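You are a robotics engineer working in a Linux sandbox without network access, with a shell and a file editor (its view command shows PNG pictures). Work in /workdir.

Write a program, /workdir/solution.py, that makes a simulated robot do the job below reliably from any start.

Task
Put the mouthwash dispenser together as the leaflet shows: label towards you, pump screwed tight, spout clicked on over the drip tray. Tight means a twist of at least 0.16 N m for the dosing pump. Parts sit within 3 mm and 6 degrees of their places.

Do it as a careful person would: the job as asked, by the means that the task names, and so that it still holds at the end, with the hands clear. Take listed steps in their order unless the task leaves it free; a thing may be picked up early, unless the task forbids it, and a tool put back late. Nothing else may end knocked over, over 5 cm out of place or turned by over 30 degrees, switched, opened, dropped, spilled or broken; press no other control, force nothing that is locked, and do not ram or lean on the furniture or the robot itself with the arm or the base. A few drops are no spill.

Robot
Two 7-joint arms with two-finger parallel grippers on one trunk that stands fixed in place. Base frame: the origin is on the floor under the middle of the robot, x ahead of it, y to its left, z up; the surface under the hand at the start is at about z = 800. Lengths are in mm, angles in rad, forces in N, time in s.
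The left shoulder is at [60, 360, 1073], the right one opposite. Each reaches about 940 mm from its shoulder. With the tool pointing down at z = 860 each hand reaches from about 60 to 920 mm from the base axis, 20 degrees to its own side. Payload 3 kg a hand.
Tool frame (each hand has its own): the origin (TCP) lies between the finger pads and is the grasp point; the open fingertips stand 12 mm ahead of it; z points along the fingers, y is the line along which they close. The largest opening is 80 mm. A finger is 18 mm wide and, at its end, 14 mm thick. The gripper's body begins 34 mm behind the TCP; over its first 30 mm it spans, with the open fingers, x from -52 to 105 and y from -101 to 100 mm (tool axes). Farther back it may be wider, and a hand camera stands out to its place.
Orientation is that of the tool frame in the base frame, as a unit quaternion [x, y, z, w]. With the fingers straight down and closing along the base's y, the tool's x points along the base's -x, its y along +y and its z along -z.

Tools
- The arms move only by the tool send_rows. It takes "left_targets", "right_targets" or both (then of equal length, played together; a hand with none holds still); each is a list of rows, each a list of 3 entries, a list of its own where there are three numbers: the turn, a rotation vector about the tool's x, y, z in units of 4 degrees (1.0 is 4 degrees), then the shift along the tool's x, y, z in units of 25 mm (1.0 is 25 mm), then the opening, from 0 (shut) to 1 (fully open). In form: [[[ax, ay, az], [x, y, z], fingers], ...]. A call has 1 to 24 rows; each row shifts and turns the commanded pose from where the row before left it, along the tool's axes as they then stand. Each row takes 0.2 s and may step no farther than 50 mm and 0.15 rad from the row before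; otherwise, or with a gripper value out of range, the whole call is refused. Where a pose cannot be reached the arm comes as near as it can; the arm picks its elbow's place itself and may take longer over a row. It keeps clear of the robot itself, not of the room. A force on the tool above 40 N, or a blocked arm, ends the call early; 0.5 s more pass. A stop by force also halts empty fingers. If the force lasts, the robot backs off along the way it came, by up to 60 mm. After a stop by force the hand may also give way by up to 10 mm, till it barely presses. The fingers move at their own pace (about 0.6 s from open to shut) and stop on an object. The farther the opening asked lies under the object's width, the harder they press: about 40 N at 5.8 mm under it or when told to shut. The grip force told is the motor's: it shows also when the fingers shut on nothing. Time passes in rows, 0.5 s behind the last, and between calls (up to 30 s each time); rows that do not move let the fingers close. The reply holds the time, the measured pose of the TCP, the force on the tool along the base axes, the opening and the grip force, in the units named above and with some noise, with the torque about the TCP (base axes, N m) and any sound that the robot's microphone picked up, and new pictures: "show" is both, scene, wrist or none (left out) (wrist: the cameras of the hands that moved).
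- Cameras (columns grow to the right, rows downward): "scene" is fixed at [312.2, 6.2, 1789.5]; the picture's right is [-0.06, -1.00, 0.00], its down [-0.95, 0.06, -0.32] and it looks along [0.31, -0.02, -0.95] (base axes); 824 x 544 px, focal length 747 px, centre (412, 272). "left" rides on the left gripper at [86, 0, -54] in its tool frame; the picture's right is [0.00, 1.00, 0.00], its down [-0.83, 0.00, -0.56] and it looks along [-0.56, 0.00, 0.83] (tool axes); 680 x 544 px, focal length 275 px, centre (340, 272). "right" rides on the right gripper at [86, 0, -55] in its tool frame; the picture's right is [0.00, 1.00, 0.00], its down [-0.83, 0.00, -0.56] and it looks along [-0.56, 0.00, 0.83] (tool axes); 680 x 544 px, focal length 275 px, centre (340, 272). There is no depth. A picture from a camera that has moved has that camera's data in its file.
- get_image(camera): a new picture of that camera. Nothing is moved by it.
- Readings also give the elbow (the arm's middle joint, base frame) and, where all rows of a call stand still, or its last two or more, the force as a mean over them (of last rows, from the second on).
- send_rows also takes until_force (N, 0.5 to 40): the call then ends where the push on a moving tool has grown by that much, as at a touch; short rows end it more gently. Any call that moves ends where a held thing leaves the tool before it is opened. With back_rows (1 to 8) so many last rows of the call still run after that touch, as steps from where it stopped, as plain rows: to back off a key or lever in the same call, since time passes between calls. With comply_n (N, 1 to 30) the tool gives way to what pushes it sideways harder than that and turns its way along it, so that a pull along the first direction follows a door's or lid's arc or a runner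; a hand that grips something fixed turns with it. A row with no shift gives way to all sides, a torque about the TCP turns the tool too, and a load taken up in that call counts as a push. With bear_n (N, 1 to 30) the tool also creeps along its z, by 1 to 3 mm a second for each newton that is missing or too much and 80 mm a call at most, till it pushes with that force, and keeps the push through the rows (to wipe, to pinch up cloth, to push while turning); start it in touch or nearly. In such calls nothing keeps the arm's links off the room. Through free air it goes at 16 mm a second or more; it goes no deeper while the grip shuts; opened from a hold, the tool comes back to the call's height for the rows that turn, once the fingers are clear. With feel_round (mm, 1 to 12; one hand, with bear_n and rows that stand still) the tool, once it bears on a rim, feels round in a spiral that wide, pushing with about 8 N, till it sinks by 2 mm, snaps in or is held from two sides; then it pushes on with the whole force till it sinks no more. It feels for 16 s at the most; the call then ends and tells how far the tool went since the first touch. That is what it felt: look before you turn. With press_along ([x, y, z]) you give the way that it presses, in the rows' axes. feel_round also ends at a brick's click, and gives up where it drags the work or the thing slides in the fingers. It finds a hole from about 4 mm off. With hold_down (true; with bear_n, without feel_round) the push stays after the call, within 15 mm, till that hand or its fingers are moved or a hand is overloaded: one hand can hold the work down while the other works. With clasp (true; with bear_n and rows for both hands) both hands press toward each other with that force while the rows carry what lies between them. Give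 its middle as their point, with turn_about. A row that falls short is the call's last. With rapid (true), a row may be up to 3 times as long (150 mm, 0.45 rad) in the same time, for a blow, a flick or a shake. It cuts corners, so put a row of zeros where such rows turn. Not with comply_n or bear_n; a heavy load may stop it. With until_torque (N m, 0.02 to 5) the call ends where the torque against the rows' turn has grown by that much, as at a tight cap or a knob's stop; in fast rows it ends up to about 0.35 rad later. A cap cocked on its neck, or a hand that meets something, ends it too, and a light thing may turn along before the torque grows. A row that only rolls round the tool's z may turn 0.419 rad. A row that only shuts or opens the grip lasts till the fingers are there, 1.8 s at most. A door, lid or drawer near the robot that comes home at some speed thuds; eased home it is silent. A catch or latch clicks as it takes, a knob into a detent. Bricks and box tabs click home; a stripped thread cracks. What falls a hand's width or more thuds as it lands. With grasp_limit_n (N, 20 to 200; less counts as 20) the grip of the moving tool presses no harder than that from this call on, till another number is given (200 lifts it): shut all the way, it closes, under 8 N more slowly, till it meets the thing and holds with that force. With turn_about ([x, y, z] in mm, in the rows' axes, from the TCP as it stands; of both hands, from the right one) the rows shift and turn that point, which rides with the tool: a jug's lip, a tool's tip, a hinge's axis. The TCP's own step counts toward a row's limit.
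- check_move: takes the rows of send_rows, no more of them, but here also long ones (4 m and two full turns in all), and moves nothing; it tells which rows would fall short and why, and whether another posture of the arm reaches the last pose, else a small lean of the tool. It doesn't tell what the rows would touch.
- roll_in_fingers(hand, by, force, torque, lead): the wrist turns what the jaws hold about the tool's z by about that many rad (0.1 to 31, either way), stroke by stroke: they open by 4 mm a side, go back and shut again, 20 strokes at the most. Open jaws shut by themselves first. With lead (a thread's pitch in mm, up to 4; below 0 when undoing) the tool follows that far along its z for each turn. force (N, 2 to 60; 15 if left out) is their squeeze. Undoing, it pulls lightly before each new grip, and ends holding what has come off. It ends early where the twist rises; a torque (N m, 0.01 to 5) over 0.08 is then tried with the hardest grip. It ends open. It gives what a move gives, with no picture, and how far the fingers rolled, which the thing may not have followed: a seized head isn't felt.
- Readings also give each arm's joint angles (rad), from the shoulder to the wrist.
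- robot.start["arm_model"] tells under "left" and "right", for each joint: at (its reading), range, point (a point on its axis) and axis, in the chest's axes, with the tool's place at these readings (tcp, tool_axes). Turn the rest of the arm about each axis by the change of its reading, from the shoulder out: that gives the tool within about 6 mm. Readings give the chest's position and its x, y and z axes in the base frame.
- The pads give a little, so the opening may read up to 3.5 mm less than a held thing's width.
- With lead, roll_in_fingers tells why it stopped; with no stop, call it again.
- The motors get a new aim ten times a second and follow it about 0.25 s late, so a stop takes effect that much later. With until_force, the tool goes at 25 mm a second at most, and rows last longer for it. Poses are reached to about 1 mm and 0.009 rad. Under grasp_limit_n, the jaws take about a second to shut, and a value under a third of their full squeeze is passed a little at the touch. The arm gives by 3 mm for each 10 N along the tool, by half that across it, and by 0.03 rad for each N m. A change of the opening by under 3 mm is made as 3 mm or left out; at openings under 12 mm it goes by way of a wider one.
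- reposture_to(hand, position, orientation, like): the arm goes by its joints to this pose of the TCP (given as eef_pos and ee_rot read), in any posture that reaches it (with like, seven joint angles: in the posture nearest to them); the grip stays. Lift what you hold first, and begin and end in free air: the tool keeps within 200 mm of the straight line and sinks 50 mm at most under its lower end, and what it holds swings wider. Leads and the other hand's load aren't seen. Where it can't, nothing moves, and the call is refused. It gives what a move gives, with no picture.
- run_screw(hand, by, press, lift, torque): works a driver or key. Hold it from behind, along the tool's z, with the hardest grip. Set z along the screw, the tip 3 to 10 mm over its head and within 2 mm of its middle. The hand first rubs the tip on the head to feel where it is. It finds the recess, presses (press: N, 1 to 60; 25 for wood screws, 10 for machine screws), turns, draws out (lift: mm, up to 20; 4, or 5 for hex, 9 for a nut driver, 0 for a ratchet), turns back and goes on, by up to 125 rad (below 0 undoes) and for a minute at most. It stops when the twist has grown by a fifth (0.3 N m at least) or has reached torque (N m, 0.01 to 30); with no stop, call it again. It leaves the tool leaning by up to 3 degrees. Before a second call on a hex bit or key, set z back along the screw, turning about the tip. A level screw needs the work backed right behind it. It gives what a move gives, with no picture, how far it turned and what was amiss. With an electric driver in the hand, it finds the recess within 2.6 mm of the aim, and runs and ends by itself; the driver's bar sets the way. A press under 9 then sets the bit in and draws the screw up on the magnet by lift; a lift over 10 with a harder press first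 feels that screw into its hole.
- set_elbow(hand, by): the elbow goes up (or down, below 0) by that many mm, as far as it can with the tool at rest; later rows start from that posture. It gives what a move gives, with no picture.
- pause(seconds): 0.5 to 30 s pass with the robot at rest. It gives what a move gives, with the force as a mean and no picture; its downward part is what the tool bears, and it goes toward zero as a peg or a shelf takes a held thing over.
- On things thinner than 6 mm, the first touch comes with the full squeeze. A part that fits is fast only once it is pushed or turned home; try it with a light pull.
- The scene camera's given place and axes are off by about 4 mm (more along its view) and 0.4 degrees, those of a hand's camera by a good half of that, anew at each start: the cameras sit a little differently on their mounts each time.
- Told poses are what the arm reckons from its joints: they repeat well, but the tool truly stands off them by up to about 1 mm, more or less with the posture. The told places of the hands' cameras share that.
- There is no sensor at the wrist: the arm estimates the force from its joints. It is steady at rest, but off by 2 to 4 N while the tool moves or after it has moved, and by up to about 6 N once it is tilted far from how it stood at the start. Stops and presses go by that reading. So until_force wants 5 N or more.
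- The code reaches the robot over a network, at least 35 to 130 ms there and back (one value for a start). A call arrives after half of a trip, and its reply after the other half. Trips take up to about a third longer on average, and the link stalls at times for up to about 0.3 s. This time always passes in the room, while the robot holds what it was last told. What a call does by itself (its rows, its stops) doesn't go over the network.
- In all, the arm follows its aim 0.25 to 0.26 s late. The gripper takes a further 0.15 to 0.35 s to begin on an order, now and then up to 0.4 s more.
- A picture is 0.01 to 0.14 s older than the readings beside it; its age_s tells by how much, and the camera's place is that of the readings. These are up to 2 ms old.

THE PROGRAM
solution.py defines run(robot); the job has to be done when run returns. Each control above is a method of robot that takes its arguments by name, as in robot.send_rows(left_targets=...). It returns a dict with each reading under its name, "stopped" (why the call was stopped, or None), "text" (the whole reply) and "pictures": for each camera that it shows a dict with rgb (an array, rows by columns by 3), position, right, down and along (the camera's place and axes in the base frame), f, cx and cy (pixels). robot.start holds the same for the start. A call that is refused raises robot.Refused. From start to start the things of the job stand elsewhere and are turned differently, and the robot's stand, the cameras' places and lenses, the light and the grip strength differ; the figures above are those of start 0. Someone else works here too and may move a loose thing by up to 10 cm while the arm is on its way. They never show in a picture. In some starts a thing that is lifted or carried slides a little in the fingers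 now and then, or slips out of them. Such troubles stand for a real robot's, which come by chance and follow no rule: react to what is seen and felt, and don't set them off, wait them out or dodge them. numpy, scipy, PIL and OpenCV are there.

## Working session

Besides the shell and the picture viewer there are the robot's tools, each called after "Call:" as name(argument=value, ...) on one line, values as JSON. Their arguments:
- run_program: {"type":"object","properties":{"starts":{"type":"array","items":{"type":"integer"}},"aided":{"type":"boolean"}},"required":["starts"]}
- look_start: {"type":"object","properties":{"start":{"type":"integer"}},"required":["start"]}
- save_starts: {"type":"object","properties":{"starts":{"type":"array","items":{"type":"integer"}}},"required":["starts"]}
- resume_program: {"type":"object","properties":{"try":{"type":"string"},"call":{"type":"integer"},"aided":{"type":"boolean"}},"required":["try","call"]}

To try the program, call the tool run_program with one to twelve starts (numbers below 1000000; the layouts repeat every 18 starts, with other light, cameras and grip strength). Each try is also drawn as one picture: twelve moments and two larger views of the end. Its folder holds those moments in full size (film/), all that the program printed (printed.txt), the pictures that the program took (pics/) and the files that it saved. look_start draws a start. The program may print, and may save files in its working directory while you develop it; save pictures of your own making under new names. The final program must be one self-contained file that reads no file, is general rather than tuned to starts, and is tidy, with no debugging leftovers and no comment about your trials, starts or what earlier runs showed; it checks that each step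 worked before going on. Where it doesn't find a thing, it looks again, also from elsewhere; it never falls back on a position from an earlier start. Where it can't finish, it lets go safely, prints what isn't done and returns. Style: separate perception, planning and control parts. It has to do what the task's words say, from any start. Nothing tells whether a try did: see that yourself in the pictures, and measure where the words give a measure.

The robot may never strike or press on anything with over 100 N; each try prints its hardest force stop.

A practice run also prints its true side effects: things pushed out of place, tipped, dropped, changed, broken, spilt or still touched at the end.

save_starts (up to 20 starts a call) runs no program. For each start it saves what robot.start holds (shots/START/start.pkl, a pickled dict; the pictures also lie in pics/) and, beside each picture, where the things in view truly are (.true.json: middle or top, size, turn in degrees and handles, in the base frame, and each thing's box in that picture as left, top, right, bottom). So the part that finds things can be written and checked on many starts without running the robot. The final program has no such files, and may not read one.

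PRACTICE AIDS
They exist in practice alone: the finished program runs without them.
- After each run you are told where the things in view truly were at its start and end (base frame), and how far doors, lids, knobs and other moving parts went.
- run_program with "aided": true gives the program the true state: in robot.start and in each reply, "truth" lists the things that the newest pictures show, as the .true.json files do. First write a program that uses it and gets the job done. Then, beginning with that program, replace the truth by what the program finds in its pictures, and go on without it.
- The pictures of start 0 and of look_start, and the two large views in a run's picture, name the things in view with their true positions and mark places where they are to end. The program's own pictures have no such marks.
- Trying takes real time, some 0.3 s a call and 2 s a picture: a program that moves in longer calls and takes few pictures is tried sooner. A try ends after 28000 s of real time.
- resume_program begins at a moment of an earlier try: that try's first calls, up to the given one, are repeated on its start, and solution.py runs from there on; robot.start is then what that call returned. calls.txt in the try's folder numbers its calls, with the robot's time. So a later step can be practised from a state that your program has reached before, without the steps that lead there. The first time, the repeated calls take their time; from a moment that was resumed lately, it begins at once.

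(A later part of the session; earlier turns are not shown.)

View /workdir/v/a.png

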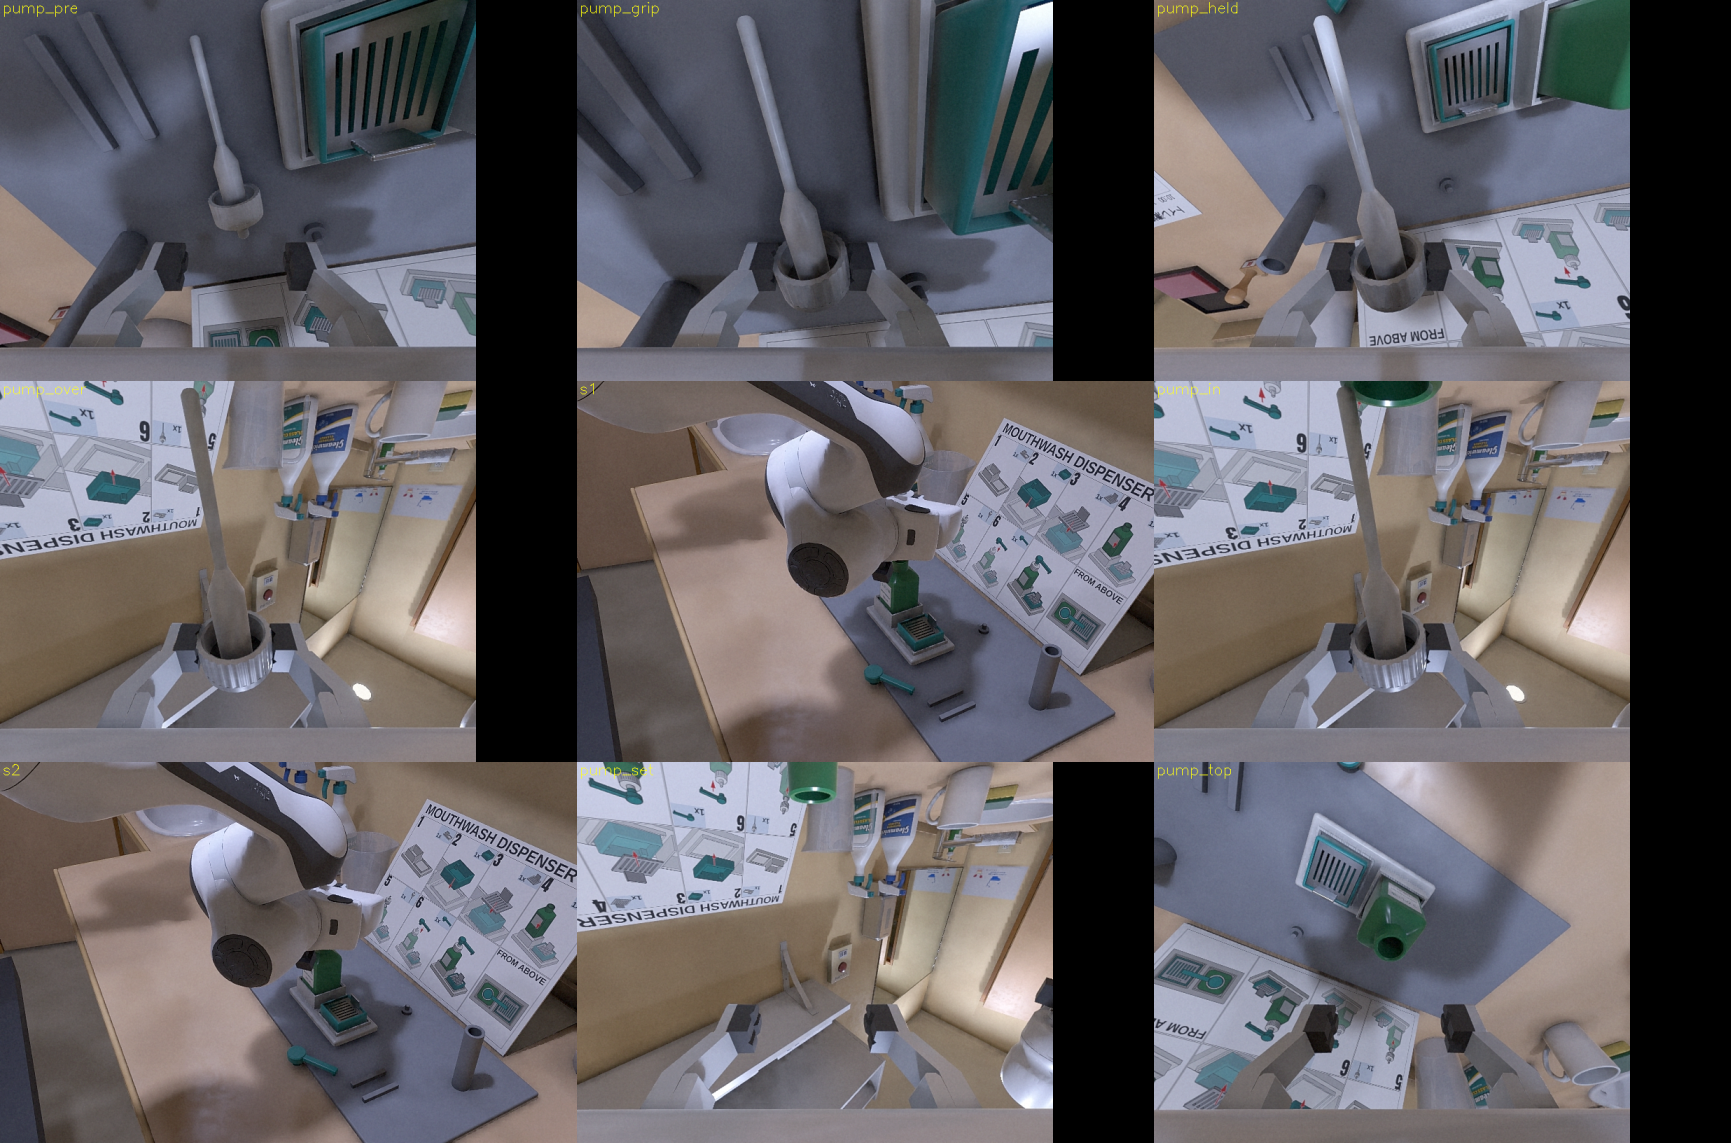

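```bash
cd /workdir && ls . dev src runs && cat src/a_geometry.py && cat dev/base0.py && cat dev/e3.py
```

```text
.:
dev
dump.py
pics
runs
shots
solution.py
src
start0
v

dev:
base0.py
camoff.py
e1.py
e2.py
e3.py
m_parts.py
m_parts2.py
m_parts3.py
m_stand.py
meas.py
mont.py
show.py
x_cal5.pkl
x_cal5b.pkl
x_cal5c.pkl
x_stand.pkl

runs:
002_start2
003_start5
005_start5
006_start5

src:
a_geometry.py
"""Assembles the mouthwash dispenser: tray, grate, bottle, pump and spout, in the leaflet's order.

Lengths are in mm, angles in rad, poses are 4x4 matrices in the base frame unless named otherwise.
"""
import itertools
from dataclasses import dataclass, field

import cv2
import numpy as np
from scipy.spatial.transform import Rotation

# ======================================================================================
# Geometry
# ======================================================================================

X, Y, Z = np.eye(3)
DEG = np.pi / 180


def unit(v):
    v = np.asarray(v, float)
    return v / np.maximum(np.linalg.norm(v, axis=-1, keepdims=True), 1e-12)


def turn(vector):
    return cv2.Rodrigues(np.asarray(vector, float))[0]


def turn_vector(rot):
    return Rotation.from_matrix(rot).as_rotvec()


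def turn_between(a, b):
    """The smallest rotation that takes direction a to direction b."""
    axis = np.cross(a, b)
    if np.linalg.norm(axis) < 1e-9:
        axis = np.cross(a, X if abs(a[0]) < 0.9 else Y)
    return turn(unit(axis) * angle_between(a, b))


def angle_between(a, b):
    return np.arccos(np.clip(np.dot(unit(a), unit(b)), -1, 1))


def wrap(angle, period=2 * np.pi):
    return (angle + period / 2) % period - period / 2


def pose(position=(0, 0, 0), rot=None):
    out = np.eye(4)
    out[:3, 3] = position
    if rot is not None:
        out[:3, :3] = rot
    return out


def upright(position, yaw=0.0):
    return pose(position, turn(Z * yaw))


def inverse(T):
    return pose(-T[:3, :3].T @ T[:3, 3], T[:3, :3].T)


def carry(T, points):
    return np.asarray(points, float) @ T[:3, :3].T + T[:3, 3]


def shifted(T, by):
    return pose(T[:3, 3] + by, T[:3, :3])


def nudged(T, step, pivot=(0, 0, 0)):
    """T shifted by step[:3] and turned by step[3:] about its own point `pivot`."""
    centre = carry(T, pivot)
    rot = turn(step[3:6])
    return pose(centre + step[:3] + rot @ (T[:3, 3] - centre), rot @ T[:3, :3])


def blend(A, B, share):
    rot = A[:3, :3] @ turn(share * turn_vector(A[:3, :3].T @ B[:3, :3]))
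    return pose(A[:3, 3] + share * (B[:3, 3] - A[:3, 3]), rot)


def apart(A, B):
    """Distance and angle between two poses."""
    cosine = (np.trace(A[:3, :3].T @ B[:3, :3]) - 1) / 2
    return np.linalg.norm(A[:3, 3] - B[:3, 3]), np.arccos(np.clip(cosine, -1, 1))


def yaw_of(T):
    return np.arctan2(T[1, 0] - T[0, 1], T[0, 0] + T[1, 1])


def tilt_of(T):
    return angle_between(T[:3, 2], Z)


def ring(half_x, half_y, z, radius=0.0, centre=(0, 0), steps=0):
    """A level rectangle, anticlockwise, each corner rounded in `steps` facets."""
    points = []
    for k, (sx, sy) in enumerate(((1, 1), (-1, 1), (-1, -1), (1, -1))):
        for a in (k + np.linspace(0, 1, steps + 1)) * np.pi / 2:
            points.append((centre[0] + sx * (half_x - radius) + radius * np.cos(a),
                           centre[1] + sy * (half_y - radius) + radius * np.sin(a), z))
    return np.array(points)


def block(low, high):
    half, centre = np.subtract(high, low) / 2, np.add(high, low) / 2
    return np.array([ring(half[0], half[1], z, centre=centre) for z in (low[2], high[2])])


def lathe(profile, centre=(0, 0), facets=24):
    a = np.arange(facets) * 2 * np.pi / facets
    return np.array([np.c_[centre[0] + r * np.cos(a), centre[1] + r * np.sin(a), np.full(facets, z)]
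                     for r, z in profile])


class Shape:
    """A surface made of stacks of rings: its triangles, and points along edges that may show."""

    def __init__(self, stacks, lines=(), pitch=2.0):
        triangles, edges = [], []
        for rings in stacks:
            lids = [np.broadcast_to(r.mean(0), r.shape)[None] for r in (rings[0], rings[-1])]
            rings = np.concatenate([lids[0], rings, lids[1]])
            after = np.roll(rings, -1, 1)
            a, b, c, d = rings[:-1], after[:-1], after[1:], rings[1:]
            normal = unit(np.cross(c - a, d - b))
            triangles += [np.stack(t, 2).reshape(-1, 3, 3) for t in ((a, b, c), (a, c, d))]
            edges.append(np.stack([a[1:], b[1:], normal[:-1], normal[1:]], 2).reshape(-1, 4, 3))
            edges.append(np.stack([a, d, np.roll(normal, 1, 1), normal], 2).reshape(-1, 4, 3))
        triangles, edges = np.concatenate(triangles), np.concatenate(edges)
        area = np.cross(triangles[:, 1] - triangles[:, 0], triangles[:, 2] - triangles[:, 0])
        self.triangles = triangles[np.linalg.norm(area, axis=1) > 1e-3]
        bend = np.sum(edges[:, 2] * edges[:, 3], 1)
        whole = np.linalg.norm(edges[:, 2:], axis=2).min(1) > 0.5
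        keep = whole & (bend < 0.9999) & (np.linalg.norm(edges[:, 1] - edges[:, 0], axis=1) > 0.05)
        drawn = np.array([(p, q, n, n) for p, q, n in lines], float).reshape(-1, 4, 3)
        edges = np.concatenate([edges[keep], drawn])
        crease = np.r_[bend[keep] < np.cos(40 * DEG), np.ones(len(drawn), bool)]
        length = np.linalg.norm(edges[:, 1] - edges[:, 0], axis=1)
        count = np.maximum(1, np.round(length / pitch)).astype(int)
        edge = np.repeat(np.arange(len(edges)), count)
        share = (np.arange(len(edge)) - (np.cumsum(count) - count)[edge] + 0.5) / count[edge]
        self.points = edges[edge, 0] + share[:, None] * (edges[edge, 1] - edges[edge, 0])
        self.tangents = unit(edges[edge, 1] - edges[edge, 0])
        self.normals = edges[edge, 2:]
        self.crease = crease[edge]
        self.lengths = (length / count)[edge]
        self.corners = np.unique(self.triangles.reshape(-1, 3).round(3), axis=0)
        self.middle = (self.corners.min(0) + self.corners.max(0)) / 2
        self.radius = np.linalg.norm(self.corners - self.middle, axis=1).max()

    def hides(self, eye, points, slack=0.4):
        """Which of the points lie behind this shape as seen from the eye (all in its frame)."""
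        rays = points - eye
        reach = np.linalg.norm(rays, axis=1)
        off_axis = np.linalg.norm(np.cross(rays, self.middle - eye), axis=1) / reach
        near = np.flatnonzero(off_axis < self.radius)
        corners = self.triangles - eye
        spans = np.cross(corners[:, [1, 2, 0]], corners[:, [2, 0, 1]])
        volume = np.sum(spans[:, 0] * corners[:, 0], 1)
        facing = volume < -1e-6
        spans = (spans[facing] / volume[facing, None, None]).astype(np.float32)
        a, b, c = (spans[:, k] @ rays[near].T.astype(np.float32) for k in range(3))
        inside = (np.minimum(np.minimum(a, b), c) > -1e-6) & (a + b + c > 1 + slack / reach[near])
        hidden = np.zeros(len(points), bool)
        hidden[near] = inside.any(0)
        return hidden

    def showing(self, eye):
        """Indices of the edge points that are outline or crease from the eye, and not hidden."""
        facing = np.einsum("nkj,nj->nk", self.normals, eye - self.points) > 0
        index = np.flatnonzero((facing[:, 0] != facing[:, 1]) | (self.crease & facing.any(1)))
        return index[~self.hides(eye, self.points[index])]
import numpy as np, pickle, time
from scipy.spatial.transform import Rotation as Rot
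DOWN=np.array([[-1.,0,0],[0,1,0],[0,0,-1]])
def Rz(a): return Rot.from_rotvec([0,0,a]).as_matrix()
def Ry(a): return Rot.from_rotvec([0,a,0]).as_matrix()
def Rx(a): return Rot.from_rotvec([a,0,0]).as_matrix()
rad=np.radians
class Bot:
    def __init__(s,robot):
        s.r=robot; s.st=dict(robot.start); s.grip={'left':1.,'right':1.}; s.log=[]; s.truth={}
        s.upd(robot.start)
    def upd(s,rep,tag=''):
        s.st.update(rep); s.last=rep
        for t in rep.get('truth') or []:
            if isinstance(t,dict): s.truth[t['name']]=t
        if rep.get('pictures'):
            for c,p in rep['pictures'].items():
                s.log.append(dict(tag=tag,cam=c,pic=p,st={k:v for k,v in s.st.items() if k not in('pictures','text','arm_model')}))
        return rep
    def pose(s,h):
        return np.array(s.st[h+'_eef_pos'],float), Rot.from_quat(s.st[h+'_ee_rot']).as_matrix()
    def rows(s,h,way,grip=None,step=40,astep=0.14,n0=1):
        p,R=s.pose(h); out=[]
        g=s.grip[h] if grip is None else grip
        for p1,R1 in way:
            p1=np.array(p1,float)
            rv=Rot.from_matrix(R.T@R1).as_rotvec()
            n=int(max(n0,np.ceil(np.linalg.norm(p1-p)/step),np.ceil(np.linalg.norm(rv)/astep)))
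            for i in range(n):
                Ri=R@Rot.from_rotvec(rv*i/n).as_matrix()
                out.append([(rv/n/rad(4)).tolist(),(Ri.T@(p1-p)/n/25).tolist(),g])
            p,R=p1,R1
        return out
    def move(s,h,way,grip=None,step=40,astep=.14,hold=1,**kw):
        rows=s.rows(h,way,grip,step,astep)
        if grip is not None: s.grip[h]=grip
        rows+=[[[0,0,0],[0,0,0],s.grip[h]]]*hold
        for i in range(0,len(rows),24):
            rep=s.upd(s.r.send_rows(**{h+'_targets':rows[i:i+24]},**kw))
            if rep['stopped']: print('STOPPED',rep['stopped']); break
        p,R=s.pose(h)
        print('move',h,np.round(way[-1][0],1),'err',np.round(p-way[-1][0],1),np.round(np.degrees(Rot.from_matrix(R@way[-1][1].T).as_rotvec()),2),'F',s.st[h+'_ft_force'],'w',s.st[h+'_gripper_width'],'q',s.st[h+'_joint angles'])
        return rep
    def still(s,h,g=None,n=1,**kw):
        if g is not None: s.grip[h]=g
        return s.upd(s.r.send_rows(**{h+'_targets':[[[0,0,0],[0,0,0],s.grip[h]]]*n},**kw))
    def snap(s,c,tag=''):
        return s.upd(s.r.get_image(camera=c),tag)
    def save(s,name='log.pkl'):
        pickle.dump(s.log,open(name,'wb'))
def run(robot):
    b=Bot(robot)
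    def D(yaw): return Rz(rad(yaw))@DOWN
    def tr(*names):
        for n in names: print('   TRUTH',b.truth.get(n))
    def short(rep): print('   ',[l for l in rep['text'].split('\n') if not any(k in l for k in ('elbow','chest','joint','ee_rot','left_'))])
    def up(p,d): return np.array(p,float)+[0,0,d]
    L,R='left','right'
    a=Rz(rad(-3))@np.array([np.sin(rad(80.5)),0,np.cos(rad(80.5))])
    g=np.array([671,-174.1,821.7])+a*34.5
    Rg=Rz(rad(-15))@DOWN
    b.move(R,[(g-Rg[:,2]*130,Rg)],grip=.65); b.move(R,[(g-Rg[:,2]*50,Rg)],hold=2); b.snap(R,'pump_pre')
    b.move(R,[(g-Rg[:,2]*2,Rg)],step=15,hold=2); short(b.still(R,0.)); b.snap(R,'pump_grip')
    b.move(R,[(up(g,130),Rg)],step=25,hold=2); b.snap(R,'pump_held')
    for az in (40,55,70,85,100):
        Rp=Rz(rad(az))@Ry(rad(-80.5))@DOWN
        p=np.array([650,-24.2,930.5])-Rp[:,2]*2
        way=[([650,-174,1045],Rp),(up(p,115),Rp),(p,Rp),(p-Rp[:,2]*70,Rp)]
        t=robot.check_move(right_targets=b.rows(R,way,step=4000,astep=5))['text']; print(az,t)
        if t.startswith('every'): break
    b.move(R,way[:2],hold=2); b.snap(R,'pump_over'); b.snap('scene','s1'); tr('dosing pump')
    b.move(R,[(up(p,45),Rp)],step=5,hold=0,until_force=6); b.snap(R,'pump_in')
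    short(b.move(R,[(up(p,-2),Rp)],step=4,hold=0,until_force=6)); b.snap('scene','s2'); tr('dosing pump')
    short(b.still(R,.7)); q=b.pose(R)[0]; b.move(R,[(q-Rp[:,2]*70,Rp)],step=15,hold=2); b.snap(R,'pump_set'); tr('dosing pump','square mouthwash bottle')
    b.move(R,[([600,-80,1040],Rz(rad(az))@Ry(rad(-40))@DOWN),([650,-24.2,1010],D(30))],hold=2); b.snap(R,'pump_top'); tr('dosing pump')
    b.save()
```

```bash
cd /workdir && cat dev/meas.py && cat dev/e2.py && cat dev/show.py dev/mont.py && cat runs/005_start5/calls.txt | cut -c1-150 | tail -30
```

```text
import sys,pickle; sys.path.insert(0,'/workdir/dev')
exec(open('/workdir/src/a_geometry.py').read())
from mont import mont
MOUNT=pose((85.6,0,-54.5),np.array([[0,1,0],unit([-.8269,0,-.5623]),unit([-.5623,0,.8269])]).T)
class V:
    def __init__(s,e):
        p=e['pic']; s.rgb=p['rgb']; s.f=p['f']; s.c=np.array([p['cx'],p['cy']])-0.5; s.cam=e['cam']; s.tag=e['tag']
        C=np.array([p['right'],p['down'],p['along']]).T
        u,_,vt=np.linalg.svd(C); C=u@vt
        if s.cam=='scene': s.tool=pose(p['position'],C); s.mount=np.eye(4)
        else: s.tool=pose(e['st'][s.cam+'_eef_pos'],C@MOUNT[:3,:3].T); s.mount=MOUNT; s.w=e['st'][s.cam+'_gripper_width']
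        l=np.log(cv2.GaussianBlur(s.rgb.astype(np.float32),(0,0),0.7)+20)
        s.feat=np.dstack([l.mean(2),(l[...,0]-l[...,1])*.9,(l[...,2]-l[...,1])*.9])
    def T(s,cal=np.zeros(6)): return s.tool@nudged(s.mount,cal)
    def px(s,P): return P[:,:2]/P[:,2:]*s.f+s.c
    def edges(s,uv,n,L,sig):
        t=np.c_[-n[:,1],n[:,0]]; ss=np.arange(-L-1,L+1.01,.5)
        pr=0
        for k in (-1.5,0,1.5):
            m=(uv[:,None]+k*t[:,None]+ss[None,:,None]*n[:,None]).astype(np.float32)
            pr=pr+cv2.remap(s.feat,m[...,0],m[...,1],cv2.INTER_CUBIC,borderMode=cv2.BORDER_REPLICATE)/3
        g=np.linalg.norm(pr[:,2:]-pr[:,:-2],axis=2); ss=ss[1:-1]
        a,b,c=g[:,:-2],g[:,1:-1],g[:,2:]; ss=ss[1:-1]
        pk=(b>=a)&(b>c)
        st=b**2/(b**2+.025**2)
        sc=np.where(pk,st*np.sqrt(b)*np.exp(-ss**2/(2*sig**2)),0)
        j=sc.argmax(1); i=np.arange(len(j))
        a,b,c=a[i,j],b[i,j],c[i,j]
        off=ss[j]+.5*np.clip(.5*(a-c)/np.minimum(a-2*b+c,-1e-9),-.5,.5)
        return off,np.where(sc[i,j]>0,st[i,j],0)
def load(path): return [V(e) for e in pickle.load(open(path,'rb'))]
def fingermask(v,uv):
    if v.cam=='scene': return np.ones(len(uv),bool)
    h=v.w/2*2.55
    return (uv[:,1]<485)&~((uv[:,1]>345)&(abs(uv[:,0]-340)>h-8)&(abs(uv[:,0]-340)<h+65+1.3*(uv[:,1]-345)))
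def fit(items,x,sig,sched=(8,6,4,3,2,1.5,1,1,1)):
    """x: dict name->value; items: list of (view, fn(x)->(shape,T_model_to_cam)); sig: prior dict"""
    x=dict(x); x0=dict(x); keys=[k for k in sig]
    for s in sched:
        Js,rs,ws=[],[],[]
        xs=[dict(x,**{k:x[k]+1e-3*min(sig[k],1)}) for k in keys]
        for v,fn in items:
            sh,T=fn(x,v); eye=inverse(T)[:3,3]; idx=sh.showing(eye)
            P=carry(T,sh.points[idx]); uv=v.px(P)
            ok=(P[:,2]>20)&(uv>3).all(1)&(uv<np.array(v.rgb.shape[1::-1])-4).all(1)&fingermask(v,uv)
            idx,P,uv=idx[ok],P[ok],uv[ok]
            if len(idx)<5: continue
            d=v.px(P+.1*sh.tangents[idx]@T[:3,:3].T)-uv; ln=np.linalg.norm(d,axis=1)*10*sh.lengths[idx]; d=unit(d); n=np.c_[-d[:,1],d[:,0]]
            off,st=v.edges(uv,n,np.ceil(2*s+1),s)
            J=np.zeros((len(idx),len(keys)))
            for a,(k,xk) in enumerate(zip(keys,xs)):
                sh2,T2=fn(xk,v)
                if sh2 is sh and np.array_equal(T,T2): continue
                if len(sh2.points)!=len(sh.points): continue
                J[:,a]=np.sum((v.px(carry(T2,sh2.points[idx]))-uv)*n,1)/(1e-3*min(sig[k],1))
            Js.append(J); rs.append(off); ws.append(st*np.minimum(ln,4)/4)
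        J,r,w=np.vstack(Js),np.concatenate(rs),np.concatenate(ws)
        Pi=np.diag([1/sig[k]**2 for k in keys]); e=np.array([x0[k]-x[k] for k in keys]); dx=np.zeros(len(keys))
        for _ in range(5):
            ww=w/(1+((r-J@dx)/(.5*s))**2)**2*.3
            H=J.T@(J*ww[:,None])+Pi
            dx=np.linalg.solve(H,J.T@(ww*r)+Pi@e)
        for k,dd in zip(keys,dx): x[k]+=dd
    sd=np.sqrt(np.diag(np.linalg.inv(H)))
    print('inl',np.sum(w*(abs(r)<1))/np.sum(w),'med',np.median(abs(r[w>.3])))
    print(' '.join(f'{k}={x[k]*(1/DEG if k[-3:] in ("_rx","_ry","_rz") else 1):.2f}({d*(1/DEG if k[-3:] in ("_rx","_ry","_rz") else 1):.2f})' for k,d in zip(keys,sd)))
    return x
def draw(v,pairs,scale=3,pad=15,box=None):
    pts=[]
    for sh,T in pairs:
        idx=sh.showing(inverse(T)[:3,3]); P=carry(T,sh.points[idx]); pts.append(v.px(P[P[:,2]>5]))
    uv=np.vstack(pts); H,W=v.rgb.shape[:2]
    lo=np.clip(uv.min(0)-pad,0,(W-20,H-20)).astype(int); hi=np.clip(uv.max(0)+pad,lo+10,(W,H)).astype(int)
    if box: lo,hi=np.array(box[:2]),np.array(box[2:])
    if scale>50: scale=scale/max(hi-lo)
    im=cv2.resize(v.rgb[lo[1]:hi[1],lo[0]:hi[0],::-1],None,fx=scale,fy=scale,interpolation=cv2.INTER_CUBIC)
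    im=(255*(im/255.)**.7).astype(np.uint8).copy()
    for q in (uv-lo+.5)*scale-.5:
        if abs(q).max()<5000: cv2.circle(im,(int(q[0]*16),int(q[1]*16)),14,(0,0,255),-1,cv2.LINE_AA,4)
    return im
S6=('x','y','z','rx','ry','rz')
def vec(x,n): return np.array([x.get(n+'_'+k,0.) for k in S6])
def six(n,val,sg,x,sig):
    for k,a,b in zip(S6,val,sg):
        x[n+'_'+k]=a
        if b: sig[n+'_'+k]=b
def P6(x,n): a=vec(x,n); return pose(a[:3],turn(X*a[3])@turn(Y*a[4])@turn(Z*a[5]))
def cached(f,keys):
    C={}
    def g(x):
        k=tuple(x[a] for a in keys)
        if k not in C:
            if len(C)>200: C.clear()
            C[k]=f(*k)
        return C[k]
    return g
def run(robot):
    b=Bot(robot)
    def D(yaw): return Rz(rad(yaw))@DOWN
    def tr(*names):
        for n in names: print('   TRUTH',b.truth.get(n))
    def short(rep): print('   ',[l for l in rep['text'].split('\n') if not any(k in l for k in ('elbow','chest','joint','ee_rot'))])
    def up(p,d): return np.array(p,float)+[0,0,d]
    L,R='left','right'
    b.move(R,[([450,-400,1100],DOWN)])
    # tray
    g=np.array([571,135.8,829]); 
    b.move(L,[(up(g,60),D(-71.7))],hold=2); b.snap(L,'tray_pre')
    b.move(L,[(g,D(-71.7))],step=15,hold=2); short(b.still(L,0.))
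    b.move(L,[(up(g,60),D(-71.7))],step=15,hold=2); b.snap(L,'tray_held')
    p=np.array([650,-96.2,843.])
    b.move(L,[(up(p,60),D(-90))],hold=2); b.move(L,[(up(p,14),D(-90))],hold=2); b.snap(L,'tray_over')
    short(b.move(L,[(up(p,-4),D(-90))],step=3,hold=0,until_force=6))
    short(b.still(L,.85)); b.move(L,[(up(p,70),D(-90))],step=15,hold=2); b.snap(L,'tray_done'); tr('drip tray','dispenser stand')
    # grate
    g=np.array([681,78.7,829.5])+Rz(rad(155))@[21,0,0]
    b.move(L,[([600,0,980],D(0)),(up(g,150),D(65))],grip=.3); b.move(L,[(up(g,50),D(65))],hold=2); b.snap(L,'grate_pre')
    b.move(L,[(g,D(65))],step=15,hold=2); short(b.still(L,0.))
    b.move(L,[(up(g,150),D(65))],step=15,hold=2); b.snap(L,'grate_held')
    p=np.array([671,-96.2,858.5])
    b.move(L,[(up(p,110),D(-90))],hold=2); b.move(L,[(up(p,14),D(-90))],hold=2); b.snap(L,'grate_over')
    short(b.move(L,[(up(p,-4),D(-90))],step=3,hold=0,until_force=6))
    short(b.still(L,.25)); b.move(L,[(up(p,60),D(-90))],step=15,hold=2); b.snap(L,'grate_done'); tr('drip tray','drip grate','dispenser stand')
    # bottle
    g=np.array([738.9,164.6,892])
    b.move(L,[(up(p,130),D(-90)),(up(g,80),D(-15))],grip=1,hold=2); b.snap(L,'bottle_pre')
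    b.move(L,[(g,D(-15))],step=15,hold=2); short(b.still(L,0.))
    b.move(L,[(up(g,70),D(-15))],step=15,hold=2); b.snap(L,'bottle_held'); short(b.still(L,n=3))
    p=np.array([650,-24.2,906.])
    b.move(L,[([650,100,962],D(-90)),(up(p,56),D(-180))],hold=2); b.move(L,[(up(p,36),D(-180))],hold=2); b.snap(L,'bottle_over')
    short(b.move(L,[(up(p,-4),D(-180))],step=4,hold=0,until_force=6))
    short(b.still(L,1.)); b.move(L,[(up(p,90),D(-180))],step=15,hold=2); b.snap(L,'bottle_done'); tr('square mouthwash bottle','dispenser stand')
    b.move(L,[([550,200,1050],D(-90)),([450,350,1100],D(0))])
    # pump
    a=Rz(rad(-3))@np.array([np.sin(rad(80.5)),0,np.cos(rad(80.5))])
    g=np.array([671,-174.1,821.7])+a*34.5
    Rg=Rz(rad(-3))@Ry(rad(20))@DOWN
    b.move(R,[(g-Rg[:,2]*130,Rg)],grip=.65); b.move(R,[(g-Rg[:,2]*50,Rg)],hold=2); b.snap(R,'pump_pre')
    b.move(R,[(g-Rg[:,2]*2,Rg)],step=15,hold=2); short(b.still(R,0.))
    b.move(R,[(up(g,60),Rg)],step=15,hold=2); b.snap(R,'pump_held')
    Rp=Rz(rad(25))@Ry(rad(-60.5))@DOWN
    p=np.array([650,-24.2,930.5])-Rp[:,2]*2
    b.move(R,[([650,-174,1045],Rp),(up(p,115),Rp)],hold=2); b.snap(R,'pump_over'); b.snap('scene'); tr('dosing pump')
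    b.move(R,[(up(p,45),Rp)],step=5,hold=0,until_force=6); b.snap(R,'pump_in')
    short(b.move(R,[(up(p,-2),Rp)],step=4,hold=0,until_force=6)); b.snap('scene'); tr('dosing pump')
    short(b.still(R,.7)); q=b.pose(R)[0]; b.move(R,[(q-Rp[:,2]*70,Rp)],step=15,hold=2); b.snap(R,'pump_set'); tr('dosing pump','square mouthwash bottle')
    b.move(R,[([620,-40,1040],Rz(rad(25))@Ry(rad(-30))@DOWN),([650,-24.2,1010],D(30))],hold=2); b.snap(R,'pump_top'); tr('dosing pump')
    b.save()
import sys,pickle; sys.path.insert(0,'/workdir/dev')
from mont import *
L=pickle.load(open(sys.argv[1]+'/log.pkl','rb'))
tags=sys.argv[2].split(',')
ims=[]
for e in L:
    if e['tag'] in tags:
        im=e['pic']['rgb'][...,::-1].copy(); cv2.putText(im,e['tag'],(3,18),0,.7,(0,255,255),1); ims.append(im)
mont(ims,'/workdir/v/a.png',int(sys.argv[3]),float(sys.argv[4]))
import sys,cv2,numpy as np
def mont(files,out,cols=2,scale=1.0,crop=None,gamma=0.8):
    ims=[]
    for f in files:
        im=cv2.imread(f) if isinstance(f,str) else f
        if crop: im=im[crop[1]:crop[3],crop[0]:crop[2]]
        im=cv2.resize(im,None,fx=scale,fy=scale,interpolation=cv2.INTER_CUBIC if scale>1 else cv2.INTER_AREA)
        im=(255*(im/255.)**gamma).astype(np.uint8)
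        if isinstance(f,str): cv2.putText(im,f.split('/')[-1][:-4],(3,14),0,0.45,(0,255,255),1)
        ims.append(im)
    h=max(i.shape[0] for i in ims); w=max(i.shape[1] for i in ims)
    rows=(len(ims)+cols-1)//cols
    m=np.zeros((rows*h,cols*w,3),np.uint8)
    for k,im in enumerate(ims):
        m[(k//cols)*h:(k//cols)*h+im.shape[0],(k%cols)*w:(k%cols)*w+im.shape[1]]=im
    cv2.imwrite(out,m)
34 52.1 s get_image
35 53.3 s send_rows
36 58.7 s send_rows
37 59.9 s send_rows
38 59.9 s get_image
39 62.6 s send_rows
40 63.7 s send_rows
41 65.9 s send_rows
42 65.9 s get_image
43 71.3 s send_rows
44 72.0 s send_rows
45 75.1 s send_rows
46 76.5 s send_rows
47 76.5 s get_image
48 77.5 s send_rows
49 78.9 s send_rows
50 80.2 s send_rows
51 80.3 s get_image
52 84.3 s send_rows
53 84.3 s get_image
54 84.3 s get_image
55 87.3 s send_rows
56 87.3 s get_image
57 88.3 s send_rows
58 88.3 s get_image
59 89.5 s send_rows
60 90.4 s send_rows
61 90.5 s get_image
62 93.0 s send_rows
63 93.0 s get_image
```

View /workdir/start0/pics/000_scene.png

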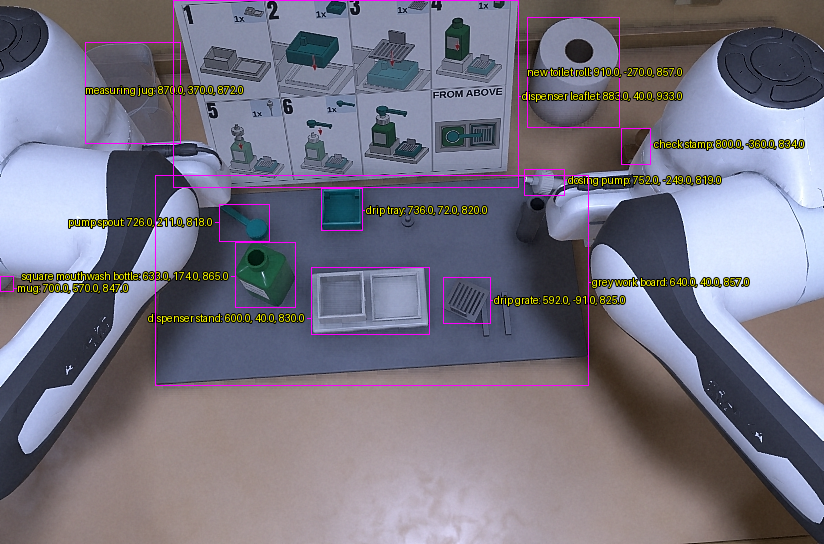

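```bash
cd /workdir && cat runs/006_start5/printed.txt | cut -c1-420 && python dev/show.py runs/006_start5 pump_pre,pump_grip,pump_held,pump_over,pump_in,pump_set 3 0.75; cat dump.py
```

```text
move right [ 705.  -175.9  957.4] err [-0.2 -0.1 -0.9] [ 0.11 -0.01  0.3 ] F [-1.5, -2.3, -0.8] w 52.0 q [0.216, 0.483, 0.07, 1.695, -0.037, 0.963, 0.557]
move right [ 705.  -175.9  877.4] err [ 0.4  0.1 -0.1] [-0.13 -0.1  -0.29] F [-1.8, -1.0, -0.9] w 52.0 q [0.227, 0.6, 0.058, 1.724, -0.049, 0.815, 0.574]
move right [ 705.  -175.9  829.4] err [ 0.  -0.4  0.6] [-0.13 -0.1  -0.29] F [-1.2, -1.6, 1.5] w 52.0 q [0.23, 0.684, 0.052, 1.723, -0.054, 0.737, 0.578]
    ['clock: 79.5', 'right_eef_pos: [704.9, -176.2, 830.0]', 'right_ft_force: [-0.9, -0.2, 0.1]', 'right_mean force: [-0.85, -0.61, 0.6]', 'right_moment: [0.26, -0.19, 0.01]', 'right_gripper_width: 36.0', 'right_grip_force: 43.2']
move right [ 705.  -175.9  957.4] err [-0.3 -0.3 -0.2] [0.04 0.34 0.05] F [-1.6, -2.9, -1.3] w 36.0 q [0.222, 0.485, 0.065, 1.689, -0.033, 0.972, 0.559]
40 every row is in reach
move right [ 648.5  -25.5 1045.8] err [ 0.4 -0.5 -0.3] [0.09 0.03 0.08] F [1.8, -2.3, 0.8] w 35.3 q [1.319, 0.314, -0.855, 2.128, 2.758, 0.688, -2.634]
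   TRUTH {'name': 'dosing pump', 'centre': [653.0, -28.0, 1011.0], 'size': [35.0, 35.0, 124.0], 'yaw': -139.0, 'tilt': 7, 'foot_top_z': [947.0, 1074.0]}
STOPPED stopped in row 5 (right hand): the force on the tool changed by as much as was asked; the commanded pose now lies on the row's line, as far along as the tool got
move right [648.5 -25.5 975.8] err [ 0.8 -0.9 56.6] [-0.15 -0.06  0.02] F [1.2, -0.6, -0.3] w 35.2 q [1.307, 0.344, -0.845, 2.133, 2.773, 0.717, -2.635]
STOPPED stopped in row 2 (right hand): the force on the tool changed by as much as was asked; the commanded pose now lies on the row's line, as far along as the tool got
move right [648.5 -25.5 928.8] err [  0.5  -0.5 103.6] [0.02 0.   0.16] F [2.4, -2.5, 2.5] w 35.2 q [1.307, 0.342, -0.843, 2.135, 2.773, 0.717, -2.637]
    ['clock: 90.3', 'right_eef_pos: [649.0, -26.0, 1032.4]', 'right_ft_force: [2.4, -2.5, 2.5]', 'right_moment: [0.1, 0.11, 0.22]', 'right_gripper_width: 35.2', 'right_grip_force: 39.5', "stopped in row 2 (right hand): the force on the tool changed by as much as was asked; the commanded pose now lies on the row's line, as far along as the tool got"]
   TRUTH {'name': 'dosing pump', 'centre': [653.0, -28.0, 997.0], 'size': [35.0, 35.0, 124.0], 'yaw': -139.0, 'tilt': 7, 'foot_top_z': [933.0, 1062.0]}
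    ['clock: 91.3', 'right_eef_pos: [649.0, -26.1, 1032.3]', 'right_ft_force: [1.9, -2.1, 0.2]', 'right_mean force: [2.08, -2.23, 0.63]', 'right_moment: [0.1, 0.13, 0.18]', 'right_gripper_width: 56.2', 'right_grip_force: 0.0']
move right [ 596.1  -70.5 1043.9] err [-0.5  0.7 -0.2] [ 0.09 -0.23 -0.01] F [1.3, -3.8, -1.3] w 56.2 q [1.354, 0.066, -0.897, 2.353, 2.758, 0.703, -2.833]
   TRUTH {'name': 'dosing pump', 'centre': [459.0, -125.0, 813.0], 'size': [35.0, 35.0, 124.0], 'yaw': 138.0, 'tilt': 80, 'foot_top_z': [780.0, 846.0]}
   TRUTH {'name': 'square mouthwash bottle', 'centre': [650.0, -24.0, 879.0], 'size': [52.0, 52.0, 113.0], 'yaw': -91.0, 'tilt': 0, 'foot_top_z': [823.0, 936.0]}
move right [ 650.   -24.2 1010. ] err [-0.1 -0.1  0. ] [-0.11 -0.03 -0.2 ] F [-0.7, 0.2, -0.6] w 56.2 q [1.223, 0.641, -0.901, 1.578, 0.527, 1.183, -0.302]
   TRUTH {'name': 'dosing pump', 'centre': [448.0, -122.0, 813.0], 'size': [35.0, 35.0, 124.0], 'yaw': 7.0, 'tilt': 80, 'foot_top_z': [779.0, 847.0]}
import json,pickle,sys
import numpy as np
for s in range(18,22):
    d=pickle.load(open(f'shots/{s}/start.pkl','rb'))
    t={}
    for c in ('scene','left','right'):
        for th in json.load(open(f'shots/{s}/pics/000_{c}.true.json'))['things']:
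            t[th['name']]=th
    print('---',s, d['left_eef_pos'], d['right_eef_pos'], d['pictures']['scene']['position'],d['pictures']['scene']['f'])
    for n in ('grey work board','dispenser stand','drip tray','drip grate','square mouthwash bottle','dosing pump','pump spout','dispenser leaflet'):
        if n in t:
            th=t[n]; print('   %-25s'%n,th['centre'],th['size'],th['yaw'],th['tilt'],th['foot_top_z'])
    print('   others',[ (n,t[n]['centre']) for n in t if n not in ('grey work board','dispenser stand','drip tray','drip grate','square mouthwash bottle','dosing pump','pump spout','dispenser leaflet')])
d=pickle.load(open(f'shots/0/start.pkl','rb'))
for k,v in d.items():
    if k!='pictures': print(k,v)
```

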